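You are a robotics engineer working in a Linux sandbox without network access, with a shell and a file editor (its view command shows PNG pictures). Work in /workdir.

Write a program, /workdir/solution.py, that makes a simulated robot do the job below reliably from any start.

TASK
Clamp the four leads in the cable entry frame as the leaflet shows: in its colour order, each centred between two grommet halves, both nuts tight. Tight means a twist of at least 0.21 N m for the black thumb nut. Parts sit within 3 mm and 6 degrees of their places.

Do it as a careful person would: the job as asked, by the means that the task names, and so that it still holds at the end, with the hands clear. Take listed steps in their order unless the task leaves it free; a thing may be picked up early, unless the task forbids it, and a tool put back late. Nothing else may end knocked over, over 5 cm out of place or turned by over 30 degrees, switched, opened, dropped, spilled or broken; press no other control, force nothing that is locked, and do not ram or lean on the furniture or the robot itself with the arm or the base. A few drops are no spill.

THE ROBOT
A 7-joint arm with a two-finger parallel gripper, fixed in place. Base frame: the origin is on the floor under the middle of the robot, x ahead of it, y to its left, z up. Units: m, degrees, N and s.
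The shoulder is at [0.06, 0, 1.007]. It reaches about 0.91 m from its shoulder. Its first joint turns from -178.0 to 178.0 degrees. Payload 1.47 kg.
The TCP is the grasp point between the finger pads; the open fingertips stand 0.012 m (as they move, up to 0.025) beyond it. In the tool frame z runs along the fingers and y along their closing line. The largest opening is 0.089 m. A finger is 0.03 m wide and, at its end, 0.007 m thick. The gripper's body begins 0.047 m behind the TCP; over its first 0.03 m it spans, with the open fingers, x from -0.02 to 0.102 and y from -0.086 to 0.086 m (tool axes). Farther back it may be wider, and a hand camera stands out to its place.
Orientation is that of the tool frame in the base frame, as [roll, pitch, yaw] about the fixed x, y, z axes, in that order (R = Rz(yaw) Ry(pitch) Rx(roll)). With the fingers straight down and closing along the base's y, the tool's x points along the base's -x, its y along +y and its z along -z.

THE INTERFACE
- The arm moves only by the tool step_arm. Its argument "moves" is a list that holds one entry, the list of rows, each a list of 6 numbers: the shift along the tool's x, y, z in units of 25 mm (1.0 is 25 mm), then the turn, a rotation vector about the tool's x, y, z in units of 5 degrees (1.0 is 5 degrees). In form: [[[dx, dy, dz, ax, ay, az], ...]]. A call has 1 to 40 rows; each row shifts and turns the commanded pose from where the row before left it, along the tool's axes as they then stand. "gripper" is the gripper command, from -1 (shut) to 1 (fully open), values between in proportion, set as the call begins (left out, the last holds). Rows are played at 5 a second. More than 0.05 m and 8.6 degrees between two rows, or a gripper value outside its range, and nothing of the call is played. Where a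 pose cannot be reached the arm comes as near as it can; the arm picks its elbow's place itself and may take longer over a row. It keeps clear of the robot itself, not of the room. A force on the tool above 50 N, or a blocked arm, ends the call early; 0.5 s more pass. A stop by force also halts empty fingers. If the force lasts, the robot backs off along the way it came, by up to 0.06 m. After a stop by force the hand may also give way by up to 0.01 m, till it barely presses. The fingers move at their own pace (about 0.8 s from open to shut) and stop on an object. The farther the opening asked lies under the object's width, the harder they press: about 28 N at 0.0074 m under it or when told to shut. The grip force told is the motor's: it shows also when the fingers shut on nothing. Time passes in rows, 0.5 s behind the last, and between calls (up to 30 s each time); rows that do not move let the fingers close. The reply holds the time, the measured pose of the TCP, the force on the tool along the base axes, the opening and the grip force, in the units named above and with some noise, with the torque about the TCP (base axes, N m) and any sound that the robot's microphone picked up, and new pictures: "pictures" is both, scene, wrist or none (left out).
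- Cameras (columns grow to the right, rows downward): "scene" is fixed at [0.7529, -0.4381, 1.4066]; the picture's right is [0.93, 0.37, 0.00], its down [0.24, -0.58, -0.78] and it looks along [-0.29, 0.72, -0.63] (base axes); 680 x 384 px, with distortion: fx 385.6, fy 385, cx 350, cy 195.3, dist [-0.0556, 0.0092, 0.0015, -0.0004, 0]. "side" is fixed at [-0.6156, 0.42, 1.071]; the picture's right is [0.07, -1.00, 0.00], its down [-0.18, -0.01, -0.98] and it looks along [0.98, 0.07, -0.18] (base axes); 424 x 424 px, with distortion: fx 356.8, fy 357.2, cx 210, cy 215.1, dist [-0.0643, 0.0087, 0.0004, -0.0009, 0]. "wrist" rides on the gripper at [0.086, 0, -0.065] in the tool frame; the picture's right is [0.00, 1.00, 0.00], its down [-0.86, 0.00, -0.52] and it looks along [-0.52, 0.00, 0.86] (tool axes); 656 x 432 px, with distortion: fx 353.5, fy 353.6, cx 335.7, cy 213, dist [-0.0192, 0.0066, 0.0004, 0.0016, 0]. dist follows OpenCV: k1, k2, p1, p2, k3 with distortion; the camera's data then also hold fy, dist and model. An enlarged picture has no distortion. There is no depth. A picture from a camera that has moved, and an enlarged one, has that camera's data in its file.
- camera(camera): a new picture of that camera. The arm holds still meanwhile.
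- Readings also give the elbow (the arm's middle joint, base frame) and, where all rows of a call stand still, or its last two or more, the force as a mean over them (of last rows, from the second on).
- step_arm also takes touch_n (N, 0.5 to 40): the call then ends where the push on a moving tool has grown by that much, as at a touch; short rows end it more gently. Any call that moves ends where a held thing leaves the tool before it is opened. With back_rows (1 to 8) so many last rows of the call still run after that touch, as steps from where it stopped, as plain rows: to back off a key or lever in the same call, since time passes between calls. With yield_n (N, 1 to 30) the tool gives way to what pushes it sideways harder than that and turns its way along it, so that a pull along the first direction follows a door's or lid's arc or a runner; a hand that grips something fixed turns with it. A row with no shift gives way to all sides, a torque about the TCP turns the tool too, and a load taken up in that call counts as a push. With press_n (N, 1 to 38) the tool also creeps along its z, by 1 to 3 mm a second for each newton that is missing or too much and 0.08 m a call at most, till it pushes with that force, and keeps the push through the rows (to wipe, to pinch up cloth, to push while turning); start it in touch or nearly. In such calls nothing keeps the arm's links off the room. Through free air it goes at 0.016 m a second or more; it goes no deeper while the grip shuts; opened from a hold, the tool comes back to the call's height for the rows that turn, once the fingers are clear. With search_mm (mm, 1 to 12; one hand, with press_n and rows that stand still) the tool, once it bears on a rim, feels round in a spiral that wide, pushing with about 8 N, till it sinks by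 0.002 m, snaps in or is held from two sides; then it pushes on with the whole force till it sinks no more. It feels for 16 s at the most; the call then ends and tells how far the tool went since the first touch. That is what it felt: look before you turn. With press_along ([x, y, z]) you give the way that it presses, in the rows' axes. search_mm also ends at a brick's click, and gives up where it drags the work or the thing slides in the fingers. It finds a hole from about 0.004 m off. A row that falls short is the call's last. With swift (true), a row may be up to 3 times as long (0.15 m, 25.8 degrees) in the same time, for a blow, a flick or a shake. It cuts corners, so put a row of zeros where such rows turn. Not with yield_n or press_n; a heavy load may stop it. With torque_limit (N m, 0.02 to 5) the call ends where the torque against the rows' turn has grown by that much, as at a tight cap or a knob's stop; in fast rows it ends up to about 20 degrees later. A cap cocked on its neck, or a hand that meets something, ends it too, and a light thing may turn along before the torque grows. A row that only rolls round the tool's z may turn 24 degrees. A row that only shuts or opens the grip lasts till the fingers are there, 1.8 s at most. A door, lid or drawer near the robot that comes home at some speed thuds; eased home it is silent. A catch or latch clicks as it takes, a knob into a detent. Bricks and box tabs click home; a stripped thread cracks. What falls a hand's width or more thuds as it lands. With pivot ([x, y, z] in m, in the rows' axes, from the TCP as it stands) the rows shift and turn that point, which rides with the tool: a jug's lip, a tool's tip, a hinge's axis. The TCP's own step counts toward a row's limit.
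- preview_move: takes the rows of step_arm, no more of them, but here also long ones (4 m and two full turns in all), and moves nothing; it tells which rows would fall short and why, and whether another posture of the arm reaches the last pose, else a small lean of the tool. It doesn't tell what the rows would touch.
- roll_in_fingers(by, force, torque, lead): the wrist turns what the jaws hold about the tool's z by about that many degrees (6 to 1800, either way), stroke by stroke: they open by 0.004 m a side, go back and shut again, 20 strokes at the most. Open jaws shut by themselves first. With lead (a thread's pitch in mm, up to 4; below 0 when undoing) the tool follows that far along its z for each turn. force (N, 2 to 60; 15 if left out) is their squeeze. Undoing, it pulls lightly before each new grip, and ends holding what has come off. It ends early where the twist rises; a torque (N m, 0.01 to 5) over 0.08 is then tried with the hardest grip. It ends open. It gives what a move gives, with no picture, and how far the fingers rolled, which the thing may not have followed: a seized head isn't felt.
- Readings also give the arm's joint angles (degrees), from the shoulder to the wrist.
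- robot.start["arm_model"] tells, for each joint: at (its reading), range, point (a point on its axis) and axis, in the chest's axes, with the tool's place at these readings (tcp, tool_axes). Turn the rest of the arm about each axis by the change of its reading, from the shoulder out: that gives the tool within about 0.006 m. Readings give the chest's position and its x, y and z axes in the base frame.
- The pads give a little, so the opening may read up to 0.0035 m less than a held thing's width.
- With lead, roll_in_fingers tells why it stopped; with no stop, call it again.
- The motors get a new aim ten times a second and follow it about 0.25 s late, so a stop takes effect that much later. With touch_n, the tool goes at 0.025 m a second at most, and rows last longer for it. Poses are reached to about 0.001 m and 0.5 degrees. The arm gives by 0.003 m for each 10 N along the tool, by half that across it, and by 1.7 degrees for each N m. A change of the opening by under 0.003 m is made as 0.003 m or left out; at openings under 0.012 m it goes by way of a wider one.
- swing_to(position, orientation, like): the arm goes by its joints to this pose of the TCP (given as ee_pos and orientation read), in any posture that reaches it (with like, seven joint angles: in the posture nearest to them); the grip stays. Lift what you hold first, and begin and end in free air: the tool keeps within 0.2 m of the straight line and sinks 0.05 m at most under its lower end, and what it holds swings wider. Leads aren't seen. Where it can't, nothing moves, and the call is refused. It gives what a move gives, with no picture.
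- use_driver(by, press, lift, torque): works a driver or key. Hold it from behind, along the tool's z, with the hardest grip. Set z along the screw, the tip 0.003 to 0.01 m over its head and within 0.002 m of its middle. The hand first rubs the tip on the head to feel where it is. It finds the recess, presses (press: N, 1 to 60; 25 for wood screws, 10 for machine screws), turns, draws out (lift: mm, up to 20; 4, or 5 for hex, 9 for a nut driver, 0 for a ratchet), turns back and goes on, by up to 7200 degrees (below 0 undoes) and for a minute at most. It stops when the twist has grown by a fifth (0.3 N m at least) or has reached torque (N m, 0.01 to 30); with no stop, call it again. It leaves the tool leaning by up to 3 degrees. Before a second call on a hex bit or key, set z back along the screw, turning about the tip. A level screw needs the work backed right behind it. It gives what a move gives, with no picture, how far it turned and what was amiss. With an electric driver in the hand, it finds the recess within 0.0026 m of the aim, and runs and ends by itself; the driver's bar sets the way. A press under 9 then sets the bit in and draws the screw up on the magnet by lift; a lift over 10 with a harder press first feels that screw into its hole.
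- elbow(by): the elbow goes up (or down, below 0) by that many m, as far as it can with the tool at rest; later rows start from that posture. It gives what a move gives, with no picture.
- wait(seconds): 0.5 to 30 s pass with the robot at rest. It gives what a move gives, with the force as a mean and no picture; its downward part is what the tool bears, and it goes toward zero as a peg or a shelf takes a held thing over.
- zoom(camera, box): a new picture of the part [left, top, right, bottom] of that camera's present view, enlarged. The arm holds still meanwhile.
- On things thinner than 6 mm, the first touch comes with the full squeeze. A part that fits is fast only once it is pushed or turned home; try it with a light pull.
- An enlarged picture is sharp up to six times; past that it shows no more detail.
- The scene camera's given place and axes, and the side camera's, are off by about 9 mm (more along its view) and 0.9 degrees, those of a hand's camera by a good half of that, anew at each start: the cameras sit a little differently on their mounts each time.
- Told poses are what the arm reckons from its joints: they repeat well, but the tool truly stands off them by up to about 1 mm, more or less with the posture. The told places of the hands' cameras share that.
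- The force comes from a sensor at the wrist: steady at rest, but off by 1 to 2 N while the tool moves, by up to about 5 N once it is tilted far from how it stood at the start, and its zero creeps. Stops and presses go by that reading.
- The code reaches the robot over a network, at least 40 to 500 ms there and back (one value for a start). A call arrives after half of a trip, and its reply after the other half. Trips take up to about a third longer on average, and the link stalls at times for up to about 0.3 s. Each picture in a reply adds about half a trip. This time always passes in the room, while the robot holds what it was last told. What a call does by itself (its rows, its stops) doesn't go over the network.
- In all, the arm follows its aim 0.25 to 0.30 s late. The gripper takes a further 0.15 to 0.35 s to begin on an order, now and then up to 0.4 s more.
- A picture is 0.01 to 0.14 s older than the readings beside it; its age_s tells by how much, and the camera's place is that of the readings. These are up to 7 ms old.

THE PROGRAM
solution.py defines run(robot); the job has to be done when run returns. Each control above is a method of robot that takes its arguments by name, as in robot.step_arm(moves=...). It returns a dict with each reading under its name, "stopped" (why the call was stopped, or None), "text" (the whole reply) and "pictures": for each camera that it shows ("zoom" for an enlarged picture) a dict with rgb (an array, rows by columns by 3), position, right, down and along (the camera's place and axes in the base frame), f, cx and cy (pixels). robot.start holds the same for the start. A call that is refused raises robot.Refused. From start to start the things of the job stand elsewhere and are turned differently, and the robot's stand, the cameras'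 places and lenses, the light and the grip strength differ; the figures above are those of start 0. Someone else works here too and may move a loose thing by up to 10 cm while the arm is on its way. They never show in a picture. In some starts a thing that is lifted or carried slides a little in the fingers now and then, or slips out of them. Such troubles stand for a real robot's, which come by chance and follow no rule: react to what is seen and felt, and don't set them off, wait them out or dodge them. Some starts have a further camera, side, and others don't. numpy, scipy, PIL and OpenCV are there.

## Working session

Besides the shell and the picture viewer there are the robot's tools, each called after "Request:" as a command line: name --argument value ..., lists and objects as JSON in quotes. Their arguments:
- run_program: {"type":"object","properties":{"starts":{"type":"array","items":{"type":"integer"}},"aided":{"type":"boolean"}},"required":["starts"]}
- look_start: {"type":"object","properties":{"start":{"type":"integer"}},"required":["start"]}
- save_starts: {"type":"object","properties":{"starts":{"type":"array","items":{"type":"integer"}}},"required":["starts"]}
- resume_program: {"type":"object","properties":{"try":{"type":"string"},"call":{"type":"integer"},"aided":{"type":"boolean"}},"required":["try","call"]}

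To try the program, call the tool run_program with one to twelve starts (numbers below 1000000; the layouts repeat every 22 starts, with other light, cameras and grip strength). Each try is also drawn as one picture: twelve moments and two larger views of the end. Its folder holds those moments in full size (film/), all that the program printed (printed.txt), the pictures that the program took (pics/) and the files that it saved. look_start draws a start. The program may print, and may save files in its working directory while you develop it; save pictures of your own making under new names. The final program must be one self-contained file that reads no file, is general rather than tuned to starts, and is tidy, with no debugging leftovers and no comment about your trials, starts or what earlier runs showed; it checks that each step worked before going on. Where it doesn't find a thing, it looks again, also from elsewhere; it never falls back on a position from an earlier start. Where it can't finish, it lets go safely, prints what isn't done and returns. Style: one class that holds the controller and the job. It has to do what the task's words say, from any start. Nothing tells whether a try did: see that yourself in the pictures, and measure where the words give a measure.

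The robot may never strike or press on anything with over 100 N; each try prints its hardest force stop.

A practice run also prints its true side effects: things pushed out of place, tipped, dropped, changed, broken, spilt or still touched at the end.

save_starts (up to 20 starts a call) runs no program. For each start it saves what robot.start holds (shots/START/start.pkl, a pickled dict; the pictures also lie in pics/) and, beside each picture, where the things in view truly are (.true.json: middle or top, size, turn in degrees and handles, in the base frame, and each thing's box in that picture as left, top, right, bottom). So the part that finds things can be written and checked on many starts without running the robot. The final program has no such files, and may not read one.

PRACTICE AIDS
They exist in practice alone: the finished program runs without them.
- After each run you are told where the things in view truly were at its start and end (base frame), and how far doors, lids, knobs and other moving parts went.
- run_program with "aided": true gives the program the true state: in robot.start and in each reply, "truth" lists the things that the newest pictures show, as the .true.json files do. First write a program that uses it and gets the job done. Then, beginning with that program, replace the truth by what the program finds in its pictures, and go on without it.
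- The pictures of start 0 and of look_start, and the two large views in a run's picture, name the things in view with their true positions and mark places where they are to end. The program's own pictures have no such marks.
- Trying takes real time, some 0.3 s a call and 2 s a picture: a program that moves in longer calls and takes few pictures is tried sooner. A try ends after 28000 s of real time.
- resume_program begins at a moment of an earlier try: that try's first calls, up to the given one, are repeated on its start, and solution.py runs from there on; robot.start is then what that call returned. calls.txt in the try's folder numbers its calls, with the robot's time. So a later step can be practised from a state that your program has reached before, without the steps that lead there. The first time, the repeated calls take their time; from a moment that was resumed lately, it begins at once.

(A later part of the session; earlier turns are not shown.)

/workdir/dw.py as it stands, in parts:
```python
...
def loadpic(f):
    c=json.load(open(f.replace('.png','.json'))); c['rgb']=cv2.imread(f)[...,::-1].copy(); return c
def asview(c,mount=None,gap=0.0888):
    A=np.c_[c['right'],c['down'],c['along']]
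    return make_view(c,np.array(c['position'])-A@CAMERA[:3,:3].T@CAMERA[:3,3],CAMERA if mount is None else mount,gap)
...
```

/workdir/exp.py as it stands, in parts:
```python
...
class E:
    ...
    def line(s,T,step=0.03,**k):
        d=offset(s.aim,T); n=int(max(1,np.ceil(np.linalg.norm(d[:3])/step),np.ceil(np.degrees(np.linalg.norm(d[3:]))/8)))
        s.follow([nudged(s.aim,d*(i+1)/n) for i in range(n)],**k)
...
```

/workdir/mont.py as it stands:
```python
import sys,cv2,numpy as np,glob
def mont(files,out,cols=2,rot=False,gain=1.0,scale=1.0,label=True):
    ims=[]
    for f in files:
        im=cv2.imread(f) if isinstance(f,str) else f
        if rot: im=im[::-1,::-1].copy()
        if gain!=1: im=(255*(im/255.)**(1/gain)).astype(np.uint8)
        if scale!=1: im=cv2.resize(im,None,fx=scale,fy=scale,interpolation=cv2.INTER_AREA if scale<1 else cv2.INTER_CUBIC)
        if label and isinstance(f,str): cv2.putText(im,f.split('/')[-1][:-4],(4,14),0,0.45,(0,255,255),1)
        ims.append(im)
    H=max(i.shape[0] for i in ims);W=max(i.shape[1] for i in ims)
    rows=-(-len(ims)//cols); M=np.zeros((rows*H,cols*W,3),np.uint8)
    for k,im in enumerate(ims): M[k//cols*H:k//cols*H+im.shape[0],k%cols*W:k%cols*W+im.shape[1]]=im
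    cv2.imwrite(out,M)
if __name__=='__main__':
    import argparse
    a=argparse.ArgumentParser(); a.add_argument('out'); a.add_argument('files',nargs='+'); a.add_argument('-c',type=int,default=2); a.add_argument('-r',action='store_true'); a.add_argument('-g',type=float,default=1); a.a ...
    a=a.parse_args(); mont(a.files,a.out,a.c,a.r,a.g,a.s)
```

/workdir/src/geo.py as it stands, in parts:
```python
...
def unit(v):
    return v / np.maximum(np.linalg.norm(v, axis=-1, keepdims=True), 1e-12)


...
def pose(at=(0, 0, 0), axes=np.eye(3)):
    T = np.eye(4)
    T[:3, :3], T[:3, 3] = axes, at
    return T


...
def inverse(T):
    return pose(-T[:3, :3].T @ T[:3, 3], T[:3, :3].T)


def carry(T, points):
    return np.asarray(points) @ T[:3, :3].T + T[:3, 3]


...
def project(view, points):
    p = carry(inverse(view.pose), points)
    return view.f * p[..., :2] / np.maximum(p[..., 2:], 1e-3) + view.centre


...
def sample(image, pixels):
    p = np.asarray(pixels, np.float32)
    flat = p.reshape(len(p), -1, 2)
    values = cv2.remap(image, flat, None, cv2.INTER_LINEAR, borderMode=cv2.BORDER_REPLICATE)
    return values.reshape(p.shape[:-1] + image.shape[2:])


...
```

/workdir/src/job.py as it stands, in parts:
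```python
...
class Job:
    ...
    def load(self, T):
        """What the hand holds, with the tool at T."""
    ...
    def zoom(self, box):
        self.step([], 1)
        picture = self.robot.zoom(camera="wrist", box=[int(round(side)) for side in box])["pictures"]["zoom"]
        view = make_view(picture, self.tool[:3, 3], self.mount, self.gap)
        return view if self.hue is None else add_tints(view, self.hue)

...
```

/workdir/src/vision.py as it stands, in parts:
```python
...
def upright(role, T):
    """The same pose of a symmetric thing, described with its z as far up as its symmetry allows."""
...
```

```bash
cd /workdir; d=$(ls -d runs/* | tail -1); cut -c1-6,14-150 $d/log.txt | tail -n +5 | sed 's/  */ /g'
```

```text
c 45 missing [] weak []
c 45 fit_part blue half 0
c 51 inspect True blue half r42 a21 z8.5 t0 g1.58 d -0.04 0.06 0.66 -1.28 1.87 -0.50
c 51 plan 0.1s lean 0/0 extra 12 cost 5 pinch 0 at [ 0. 0. -3.]
c 60 picked d -0.06 0.20 0.00 0.30 -0.27 0.03 gap 32.8 sunk -0.02 0.00 0.34 0.00 0.00 0.00 F [ 0. -0.1 -0.2]
c 64 load d -0.04 -0.02 0.32 0.29 -0.02 -0.01 s0.69 n498
c 64 frame d -0.00 -0.02 0.19 0.01 0.03 -0.03 z 0.19 s0.64 n1058
c 67 load d -0.00 0.03 -0.04 -0.01 0.08 0.03 s0.69 n539
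c 67 frame d -0.09 0.02 -0.06 -0.01 0.02 -0.02 z 0.12 s0.69 n1220
c 68 at [ 0.1 -0. 37.2]
c 69 at [-0.1 0. -0.7]
c 69 release at [-72.1 0. 28.3] F [-0.7 -0.9 2.8]
c 73 frame d -0.10 0.16 -0.23 -0.02 0.04 0.02 z -0.10 s0.68 n1428
c 73 seated d -0.32 0.17 -0.06 -0.34 0.01 -0.19
c 73 fit_part black half 0
c 80 inspect True black half r32 a47 z8.0 t0 g1.47 d -0.03 0.27 0.24 -0.85 1.60 0.23
c 80 plan 0.0s lean 0/0 extra 12 cost 3 pinch 0 at [ 0. 0. -3.]
c 89 picked d 0.11 0.12 0.69 0.05 0.19 0.05 gap 32.8 sunk -0.52 0.00 0.68 0.00 0.00 0.00 F [ 0.3 -0.3 0. ]
c 93 load d -0.02 0.03 3.27 -0.12 -0.03 -0.04 s0.61 n476
c 93 frame d -0.06 -0.14 0.23 -0.01 0.01 -0.02 z 0.12 s0.60 n810
c 96 load d -0.04 -0.01 -0.02 0.05 -0.06 -0.03 s0.63 n535
c 96 frame d 0.12 -0.04 -0.32 0.00 -0.02 0.00 z -0.20 s0.68 n977
c 99 at [-0.1 0. 38.1]
c 100 at [ 0. 0. -0.5]
c 100 release at [-24. 0. 28.5] F [-1. -1. 3.5]
c 104 frame d 0.01 0.12 -0.01 0.01 -0.00 0.00 z -0.21 s0.66 n1133
c 104 seated d -0.53 0.17 0.22 -0.01 -0.11 0.06
c 104 fit_part blue half 0
c 111 inspect True blue half r58 a-1 z9.1 t0 g1.51 d -0.15 0.21 0.88 -0.74 0.90 -0.10
c 111 plan 0.0s lean 0/0 extra 12 cost 7 pinch 0 at [ 0. 0. -3.]
c 123 picked d 0.04 0.16 -0.46 -0.12 -0.00 0.03 gap 32.8 sunk -0.51 0.00 -0.37 0.00 0.00 0.00 F [ 0.3 -0.3 -0.1]
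c 127 load d -0.49 -0.00 1.68 0.00 -0.10 -0.00 s0.70 n477
c 127 frame d -0.11 -0.19 0.66 -0.02 -0.00 0.02 z 0.45 s0.58 n801
c 130 load d 0.01 0.03 0.05 0.00 0.04 -0.02 s0.72 n535
c 130 frame d 0.20 0.14 -0.31 0.00 -0.01 0.03 z 0.14 s0.65 n851
c 131 at [ 0. -0.1 37.9]
c 132 at [-0.2 -0.1 -0.8]
c 132 release at [23.8 -0.1 28.2] F [-0.8 -1.4 4.1]
c 136 frame d -0.07 -0.05 0.02 -0.01 0.02 -0.04 z 0.16 s0.67 n1226
c 136 seated d -0.75 -0.10 0.10 -0.35 0.46 -0.14
c 136 fit_part black half 0
c 143 inspect True black half r76 a-0 z8.6 t0 g1.49 d -0.40 -0.03 0.48 -0.90 -0.60 -0.52
c 143 plan 0.1s lean 16/16 extra 12 cost 36 pinch 0 at [7.7 0. 0.5]
c 155 picked d 0.25 0.06 0.75 0.40 0.11 -0.02 gap 32.8 sunk 0.60 0.00 0.90 0.00 0.00 0.00 F [0.1 0.2 0.1]
c 159 load d -0.44 0.05 0.43 -0.09 -0.40 -0.02 s0.60 n567
c 159 frame d -0.06 -0.06 0.26 -0.02 -0.00 0.07 z 0.41 s0.58 n543
c 162 load d 0.03 -0.01 -0.03 0.06 0.18 0.08 s0.63 n578
c 162 frame d -0.19 0.19 -0.57 -0.01 -0.00 -0.09 z -0.16 s0.67 n641
c 163 at [-0.1 -0.4 37.4]
c 164 at [-0.3 -0.4 -0.3]
c 164 release at [71.7 -0.4 28.7] F [ 1. -0.9 0.8]
c 168 frame d 0.18 -0.48 0.20 0.00 -0.03 0.05 z 0.04 s0.65 n975
c 168 seated d -0.52 -0.16 0.08 0.05 0.21 0.06
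c 168 fit_part orange lead 0
c 175 inspect True orange lead r53 a70 z24.8 t0 g1.63 d -0.18 0.09 0.54 -0.01 0.01 -0.05
c 175 plan 0.1s lean 0/0 extra 12 cost 2 pinch 0 at [ 0. 60. -6.]
c 184 picked d -1.39 -1.17 1.50 1.65 -1.65 0.01 gap 20.4 sunk -0.55 0.00 -0.27 0.00 0.00 0.00 F [ 0.6 -0.6 -0.8]
c 188 load d -0.82 -0.06 1.33 -0.05 -0.74 -0.03 s0.72 n319
c 188 frame d 0.25 -0.11 0.17 -0.04 -0.03 -0.08 z 0.21 s0.61 n946
c 191 load d 3.56 0.01 0.25 -0.20 -1.88 0.02 s0.72 n317
c 191 frame d -0.09 0.13 -0.09 -0.00 -0.03 0.03 z 0.12 s0.65 n1130
c 195 at [-0.5 0.5 9.6]
c 196 at [-0.3 0.1 -0.8]
c 196 release at [-72.3 0.1 37.2] F [ 0.9 -0.6 -0.8]
c 200 frame d -0.32 0.16 -0.14 0.08 0.01 0.02 z -0.02 s0.63 n1192
c 200 seated d 0.02 -1.34 -3.88 -1.59 -0.93 -0.14
c 200 fit_part yellow lead 0
c 207 inspect True yellow lead r51 a65 z22.4 t0 g1.62 d -0.18 0.26 0.53 0.09 -0.09 -0.07
c 207 plan 0.1s lean 0/0 extra 12 cost 2 pinch 0 at [ 0. 60. -6.]
c 217 picked d -1.35 -1.57 1.54 1.66 -1.66 0.03 gap 15.6 sunk -0.09 0.00 -0.06 0.00 0.00 0.00 F [ 0.7 -0.5 -0.6]
c 221 load d -0.31 -0.01 5.27 -0.07 -4.14 -0.02 s0.73 n315
c 221 frame d 0.51 -0.56 0.50 -0.03 -0.02 -0.03 z 0.49 s0.64 n1192
c 224 load d 0.16 0.01 -0.23 0.05 0.07 0.00 s0.72 n318
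c 224 frame d -0.51 0.46 -0.38 0.03 -0.02 0.02 z 0.11 s0.67 n1239
c 225 at [0. 0.1 9. ]
c 226 at [-0.1 0.2 0.6]
c 226 release at [-24.1 0.2 38.6] F [ 0.7 -0.5 -0.2]
c 230 frame d 0.05 0.04 -0.06 0.04 0.01 0.03 z 0.05 s0.66 n1323
c 230 seated d -0.03 -0.31 -0.31 2.75 -0.59 -0.01
c 230 fit_part green lead 0
c 237 inspect True green lead r63 a85 z9.5 t0 g1.64 d 0.33 0.01 0.48 0.10 -0.34 -0.05
c 237 plan 0.0s lean 0/0 extra 12 cost 4 pinch 0 at [ 0. 60. -6.]
c 249 picked d -3.61 -0.81 -0.66 0.36 -1.23 0.13 gap 20.8 sunk -0.10 0.00 0.73 0.00 0.00 0.00 F [ 0.8 -0.6 -1.2]
c 253 load d 0.33 0.28 -0.53 0.51 -0.45 0.20 s0.72 n352
c 253 frame d 0.35 0.00 -0.05 -0.03 -0.05 -0.01 z -0.00 s0.65 n1186
c 256 load d 0.02 -0.04 -0.33 0.10 0.29 0.02 s0.72 n316
c 256 frame d -0.23 -0.06 -0.01 -0.01 0.09 -0.00 z -0.01 s0.66 n1193
c 260 at [-1. -0. 8.8]
c 261 at [-0.5 0.1 -0.2]
c 261 release at [23.5 0.1 37.8] F [ 0.7 -0.4 -0.8]
c 265 frame d -0.12 0.17 0.04 0.03 0.00 -0.01 z 0.03 s0.65 n1212
c 265 seated d -0.29 -0.51 -2.10 1.68 -0.82 -0.13
c 265 fit_part white lead 0
c 272 inspect True white lead r55 a75 z22.6 t0 g1.57 d -0.15 0.24 1.09 0.04 -0.04 0.00
c 272 plan 0.0s lean 0/0 extra 12 cost 2 pinch 0 at [ 0. 60. -6.]
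c 281 picked d -1.28 -1.38 1.36 1.71 -1.71 0.03 gap 15.6 sunk -0.66 0.00 -0.28 0.00 0.00 0.00 F [ 0.9 -0.5 -0.3]
c 285 load d 0.28 -0.17 -0.26 -0.09 -0.31 -0.21 s0.73 n328
c 285 frame d 0.01 -0.09 0.25 -0.00 -0.02 0.00 z 0.28 s0.63 n930
c 288 load d 0.02 0.04 -0.07 0.08 0.06 0.04 s0.71 n325
c 288 frame d -0.08 0.03 -0.25 -0.01 0.01 0.02 z 0.03 s0.64 n1119
c 292 at [-0.2 0.1 9.9]
c 293 at [-0.4 0.6 1. ]
c 293 release at [71.6 0.6 39. ] F [ 0.3 -0.6 1.6]
c 297 frame d 0.16 -0.17 -0.19 -0.00 -0.02 0.00 z -0.16 s0.65 n1089
c 297 seated d -0.37 0.39 1.50 3.15 0.02 0.05
c 297 fit_part blue half 0
c 304 inspect True blue half r44 a13 z8.7 t180 g1.55 d -0.12 0.10 -0.14 -0.37 -0.41 0.02
c 304 plan 0.0s lean 0/0 extra 12 cost 4 pinch 0 at [ 0. 0. -1.5]
c 313 picked d 0.13 0.24 0.08 0.04 -0.18 0.01 gap 32.8 sunk -0.37 0.00 0.46 0.00 0.00 0.00 F [ 0.8 -0.6 -0.1]
c 317 load d -0.57 0.10 1.86 -0.09 0.18 -0.18 s0.67 n421
c 317 frame d 0.45 0.32 0.34 0.01 0.06 -0.02 z 0.18 s0.66 n758
c 320 load d -0.10 -0.06 0.11 0.32 -0.14 0.15 s0.66 n469
c 320 frame d -0.29 0.03 -0.13 -0.01 0.01 0.00 z 0.05 s0.71 n884
c 324 at [ 0.5 -0.3 20.2]
c 325 at [ 0.1 0.1 -0.5]
c 325 release at [-71.9 0.1 46.5] F [ 0.8 -0.6 0.6]
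c 329 frame d -0.12 -0.11 0.29 -0.01 -0.05 -0.01 z 0.34 s0.71 n1109
c 329 seated d -0.52 0.09 0.14 0.09 0.33 0.45
c 329 fit_part black half 0
c 336 inspect True black half r34 a20 z8.0 t180 g1.48 d -0.30 0.32 -1.51 -0.16 0.18 0.22
c 336 plan 0.0s lean 0/0 extra 12 cost 3 pinch 0 at [ 0. 0. -1.5]
c 347 picked d 0.09 0.18 0.57 -0.10 -0.14 0.03 gap 32.8 sunk 0.41 0.00 -0.07 0.00 0.00 0.00 F [ 0.9 -0.5 -0.4]
c 351 load d -0.57 0.05 0.50 0.17 -0.38 -0.12 s0.63 n429
c 351 frame d 0.26 -0.11 -0.29 0.02 0.03 -0.06 z 0.06 s0.65 n482
c 354 load d 0.04 0.01 -0.11 -0.05 0.12 -0.07 s0.63 n470
c 354 frame d -0.29 0.20 0.07 -0.02 0.01 0.07 z 0.13 s0.69 n483
c 358 at [-0.6 0.1 19.5]
c 359 STOP step_arm stopped in row 8: touch
c 359 at [-0.3 0. 15.4]
c 360 at [ 0. 0.1 17.5]
c 361 at [-0.1 0.1 -0.8]
c 361 release at [-24.1 0.1 46.2] F [ 0.8 -0.1 1.9]
c 365 frame d -0.02 -0.10 0.14 0.00 -0.02 -0.02 z 0.27 s0.71 n686
c 365 seated d -0.87 0.10 0.13 0.35 0.17 -0.07
c 365 fit_part blue half 0
c 372 inspect True blue half r49 a-1 z8.8 t180 g1.57 d -0.07 0.24 0.61 0.22 0.01 0.11
c 372 plan 0.0s lean 0/0 extra 12 cost 3 pinch 0 at [ 0. 0. -1.5]
c 384 picked d 0.02 0.15 0.04 -0.16 -0.01 0.01 gap 32.8 sunk 0.17 0.00 -0.46 0.00 0.00 0.00 F [ 0.8 -0.5 -0.2]
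c 385 STOP step_arm stopped in row 9: the held thing left the tool
c 385 SOUND ['heard: thud']
c 385 TROUBLE move stopped in row 9: the held thing left the tool; the commanded pose is now the measured one
```

```bash
cd /workdir/runs/022_start1; python3 ../../mont.py ../../tmp/m.png ov/0184_pick.jpg ov/0217_pick.jpg ov/0191_frame.jpg ov/0200_seat.jpg -s 1.3; cat ../../t_parts2.py | head -40; grep -n "def bundle" -A32 ../../dv.py ../../geo_old.py | cut -d- -f3- | head -50
```

```text
from dv import *
from mont import mont
P,T,M=pickle.load(open('tmp/frame2.pk','rb'))
al={os.path.basename(f)[:3]:load(f) for f in sorted(glob.glob('runs/016_start6/pics/*zoom.png'))}
for u in al.values(): u.pose=u.told@M
def px(k,p,z): return on_level(al[k],np.array(p)/0.8,z)
out=[]
# tray
c=[px('002',p,0.746) for p in ((42,62),(484,62),(484,281),(42,281))]
mid=np.mean(c,0); ax=unit(c[1]-c[0]); T=pose([*mid[:2],0.74],spin(Z,heading(ax)))
print('tray',(carry(inverse(T),c)*1e3).round(1))
print('rib',(carry(inverse(T),[px('002',p,0.758) for p in ((384,69),(399,146),(128,147))])*1e3).round(1))
print('peg',(carry(inverse(T),[px('002',p,0.762) for p in ((94,231),(197,232))])*1e3).round(1))
def tray(p):
    s=[block((-p['x'],-p['y'],0),(p['x'],p['y'],p['z']),p['b'])]
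    for g in (-1,1): s.append(block((g*p['rx']-p['rw'],p['r0'],3),(g*p['rx']+p['rw'],p['r1'],p['rz']),p['rb']))
    for x in (p['p0'],p['p1']):
        s.append(lathe([(p['pr'],3),(p['pr'],p['pz'])],(x,p['py'],0)))
        s.append(lathe([(p['qr'],p['pz']-1),(p['qr'],p['qz'])],(x,p['py'],0)))
    return shape(s)
bl=(12,10,8,6,5,4,3,3,2,2,2,2,1.5,1.5,1,1,1)
v=[al[k] for k in ('002','005','007','010')]
P0=dict(x=125,y=62,z=6,b=1,rx=70,rw=4,r0=13,r1=56,rz=18,rb=1.5,p0=-92,p1=-35,py=-33,pr=6,pz=15,qr=3,qz=24)
P0.update(x=123,y=61,z=5,rx=68.5,r1=55,rz=17,p0=-90,p1=-35,py=-32)
Q,G,_=bundle(v,tray,P0,T,list(P0),dof=(0,1,5),mount=M,fitmount=False,blurs=bl[5:]+(1,1,1),dims_from=1)
out+=[overlay(u,[(tray(Q),G)]) for u in v[1:3]]
def ring(p): return shape([lathe([(p['r'],-p['h']),(p['r'],0)])],[drawn(circle(p['i'],(0,0,0)),Z)])
v=[al[k] for k in ('012','015','017')]
Q,G,_=bundle(v,ring,dict(r=14.5,h=12,i=4.2),pose(px('012',(786-525,530-350),0.758)),['r','h','i'],dof=(0,1,2),mount=M,fitmount=False,blurs=(20,15,12)+bl,dims_from=3)
out+=[overlay(v[1],[(ring(Q),G)],gain=2)]
def bar(p): return shape([block((-p['x'],-p['y'],-p['z']),(p['x'],p['y'],p['z']),p['b'])],[drawn(circle(p['i'],(g*p['h'],0,p['z'])),Z) for g in (-1,1)])
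a,b=px('020',(602-525,873-700),0.756),px('020',(978-525,878-700),0.775)
x=unit(b-a); y=unit(np.cross(Z,x)); T=pose((a+b)/2-[0,0,.006],np.c_[x,y,np.cross(x,y)])
v=[al[k] for k in ('020','022','025','002','007','010')]
Q,G,_=bundle(v,bar,dict(x=112,y=15,z=6,b=.5,i=4.5,h=101),T,['x','y','z','i','h'],dof=range(6),mount=M,fitmount=False,blurs=bl,dims_from=5); print(G)
out+=[overlay(v[2],[(bar(Q),G)])]
c=[px('027',p,0.758) for p in ((592-525,1150-1050),(988-525,1150-1050),(988-525,1301-1050),(592-525,1301-1050))]
mid=np.mean(c,0); ax=unit(c[1]-c[0]); T=pose([*mid[:2],0.74],spin(Z,heading(ax)))
print('rack',(carry(inverse(T),c)*1e3).round(1))
print('lug',(carry(inverse(T),[px('027',p,0.765) for p in ((609-525,1146-1050),(620-525,1162-1050),(651-525,1146-1050),(662-525,1162-1050))])*1e3).round(1))
../../dv.py:22:def bundle(vs,make,P,T,free,dof=(0,1,2,5),mount=None,fitmount=True,blurs=(10,7,5,4,3,2,1.5,1.2,1,1),shift_sd=0.3*MM,groups=None,dims_from=3,covers=None,verbose=True):
    """fit named dims, pose, camera mount and a shift per picture group"""
    mount=np.eye(4) if mount is None else mount; P=dict(P)
    groups=groups or list(range(len(vs))); G=max(groups)+1; sh=np.zeros((G,3)); nf=len(free)
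    for it,blur in enumerate(blurs):
        form=make(P); mid=(form.edges[:,:3]+form.edges[:,3:6])/2; D=[]
        for k in free:
            f2=make({**P,k:P[k]+0.01}); e=f2.edges; j=cKDTree((e[:,:3]+e[:,3:6])/2).query(mid)[1]; e=e[j,:6].copy()
            fl=np.linalg.norm(e[:,:3]-form.edges[:,:3],axis=1)>np.linalg.norm(e[:,3:]-form.edges[:,:3],axis=1); e[fl]=np.c_[e[fl,3:],e[fl,:3]]
            D.append((e-form.edges[:,:6])/0.01)
        N=12+nf+3*G; H=np.zeros((N,N)); g=np.zeros(N); st=[]
        for v,gi in zip(vs,groups):
            v.pose=v.told@mount; v.pose[:3,3]+=sh[gi]
            m=edge_points(v,form,T,covers(v) if covers else ())
            if len(m.local)<5: continue
            pl,w=edge_peaks(edge_profiles(v,m,int(3*blur)+2),v.floor); r,s=match(pl,w,np.zeros(len(pl)),blur)
            W=carry(T,m.local); J=np.zeros((len(r),N)); a=pixel_rates(v,W,m.normal,T[:3,3]); J[:,:6]=a
            c=-pixel_rates(v,W,m.normal,v.pose[:3,3]); R=v.told[:3,:3]; J[:,6:9]=c[:,:3]@R; J[:,9:12]=c[:,3:]@R
            for i,d in enumerate(D):
                d=d[m.edge]; J[:,12+i]=np.sum(a[:,:3]*((d[:,:3]*(1-m.part[:,None])+d[:,3:]*m.part[:,None])@T[:3,:3].T),1)
            J[:,12+nf+3*gi:15+nf+3*gi]=c[:,:3]
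            s=s/max(blur,1)**2/20; H+=J.T@(J*s[:,None]); g+=J.T@(s*r); st.append((np.mean(s>0.3/max(blur,1)**2/20),np.sqrt(np.sum(s*r*r)/s.sum())))
        pr=np.r_[[1e2 if i in dof else 1e16 for i in range(6)],np.array([1/0.02**2]*3+[1/0.05**2]*3) if fitmount else [1e16]*6,[1 if it>=dims_from else 1e9]*nf,[1/shift_sd**2]*(3*G)]
        g[12+nf:]-=sh.ravel()/shift_sd**2
        d=np.linalg.solve(H+np.diag(pr),g)*1.3
        T=nudged(T,d[:6]); mount=nudged(mount,d[6:12]); sh+=d[12+nf:].reshape(G,3)
        for i,k in enumerate(free): P[k]+=d[12+i]
    if verbose:
        print('fit',np.array(st).round(2).tolist()); print('T',T[:3,3],heading(T[:3,0]),'mount',offset(np.eye(4),mount)*[1e3,1e3,1e3,57.3,57.3,57.3]); print({k:round(float(P[k]),2) for k in free}); print('shifts',(sh*1e3).round(2).tolist())
    return P,T,mount
def survey(s):
    d=glob.glob(f'runs/01[45]_start{s}')[0]
    return [load(f) for f in sorted(glob.glob(d+'/pics/*zoom.png'))]
```

View /workdir/tmp/m.png

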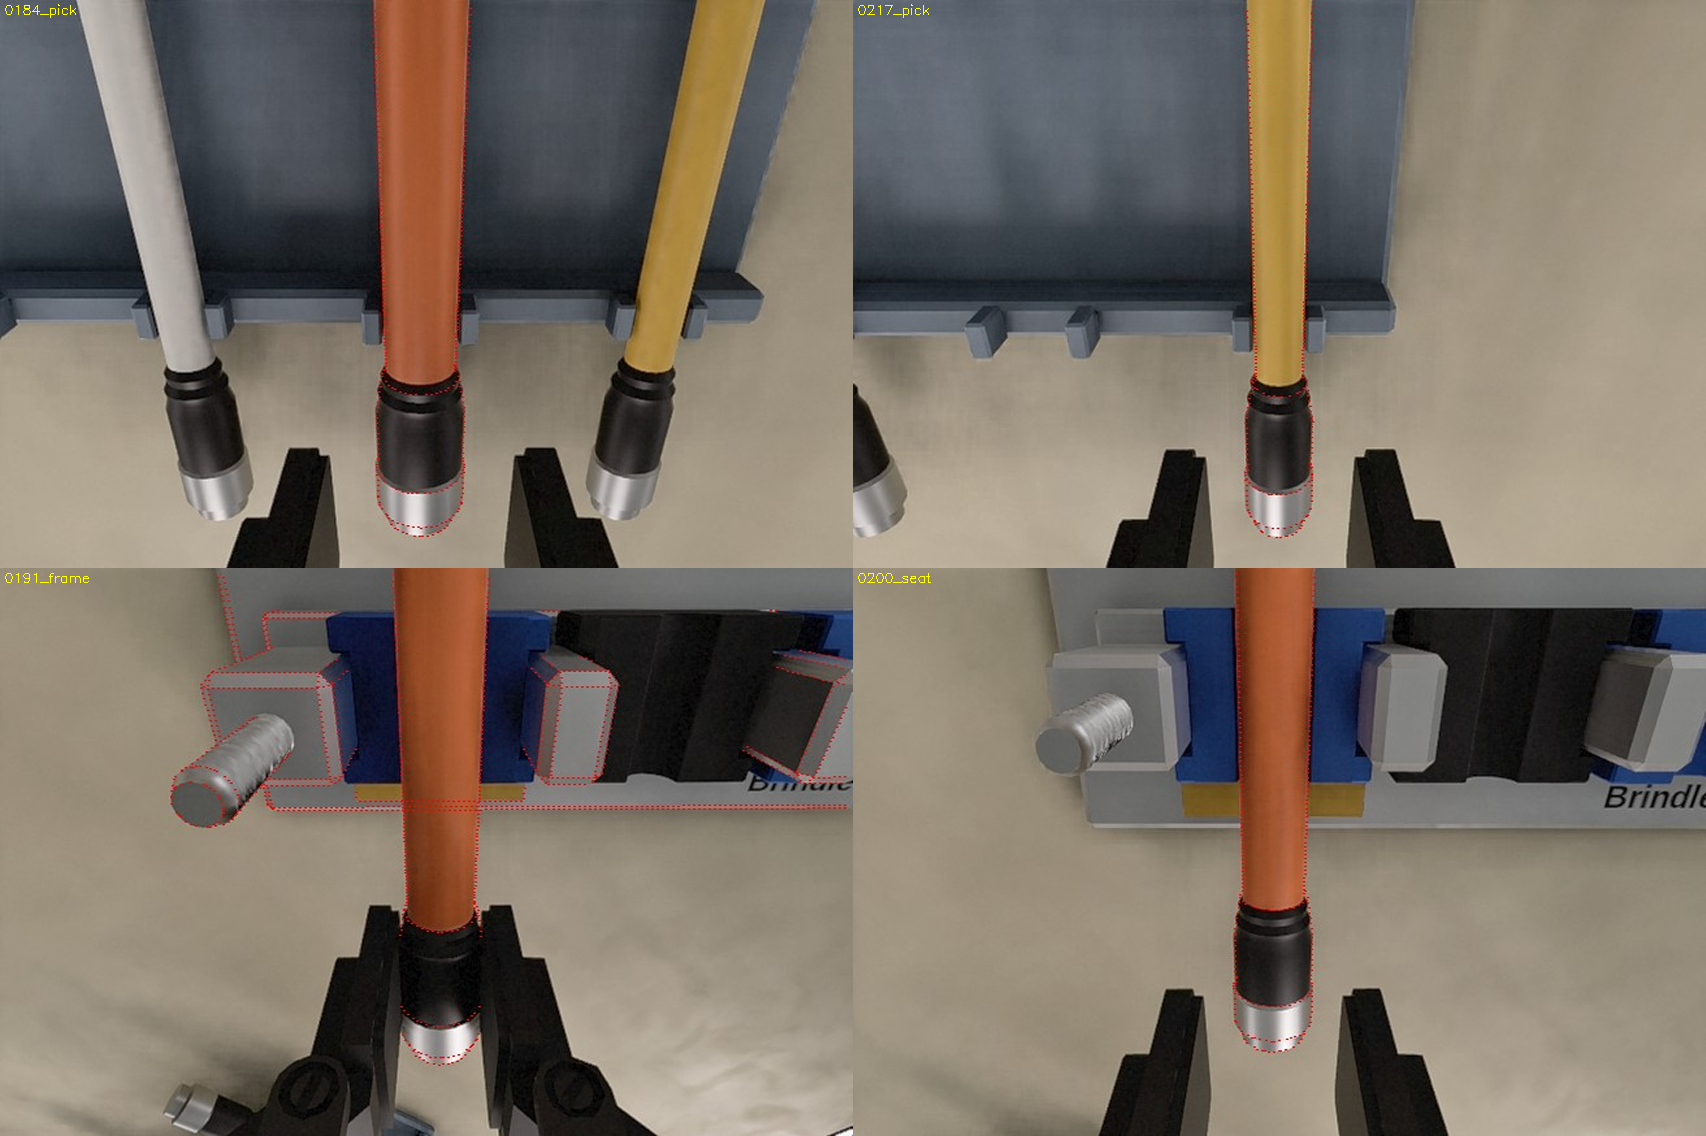

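```bash
cd /workdir; cat > t_l.py <<'E'
from dw import *
D='runs/022_start1/'; fs=sorted(glob.glob(D+'pics/*zoom.png')); calls=[l.split() for l in open(D+'calls.txt')]
zc=[int(c[0]) for c in calls if c[-1]=='zoom']; byc=dict(zip(zc,fs)); print([c for c in zc if 168<c<231])
out=[]
for st,name,c0 in ((168,'orange lead',168),(200,'yellow lead',200)):
    S=pickle.load(open(D+f'state_{st}.pk','rb')); t=[t for t in S['things'] if t.name==name][0]
    cs=[c for c in zc if c>c0][:3]; vs=[asview(loadpic(byc[c]),S['mount'],g) for c,g in zip(cs,(.04,.04,.033))]
    T=fit(vs[:2],t.form,t.T,(3,3,3,3,3,3),(2,1,.7,.5,.4,.3,.3)); T=upright('lead',T); print((T[2,3]-S['bench'])/MM,np.degrees(T[2,1]))
    for v,sg in ((vs[0],1),(vs[0],-1),(vs[2],np.sign(carry(inverse(T),vs[2].tool[:3,3])[1]))):
        eye=carry(inverse(T),v.pose[:3,3]); side=unit(np.cross(Y,eye))
        a,b=np.meshgrid(np.arange(38,92,1/14),np.arange(-13,13,1/14)); P=carry(T,(a[...,None]*Y*sg+b[...,None]*side)*MM)
        im=(255*(sample(v.rgb,project(v,P))[...,::-1]/255)**.5).astype(np.uint8).copy()
        for y in range(40,92,5): cv2.line(im,(int((y-38)*14),0),(int((y-38)*14),20),(0,0,255)); cv2.putText(im,str(y),(int((y-38)*14)-10,34),0,.45,(0,0,255))
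        for r in range(5,13): im[int((13+r)*14),::6]=(0,0,255) if r%5 else (255,0,0)
        out.append(im)
mont([out[i] for i in (0,3,1,4,2,5)],'tmp/m.png',cols=2)
E
python3 t_l.py
```

```text
[172, 175, 180, 188, 191, 200, 204, 207, 212, 221, 224, 230]
24.040580052612892 0.018067119986406307
21.661130973728348 0.007267536318642672
```

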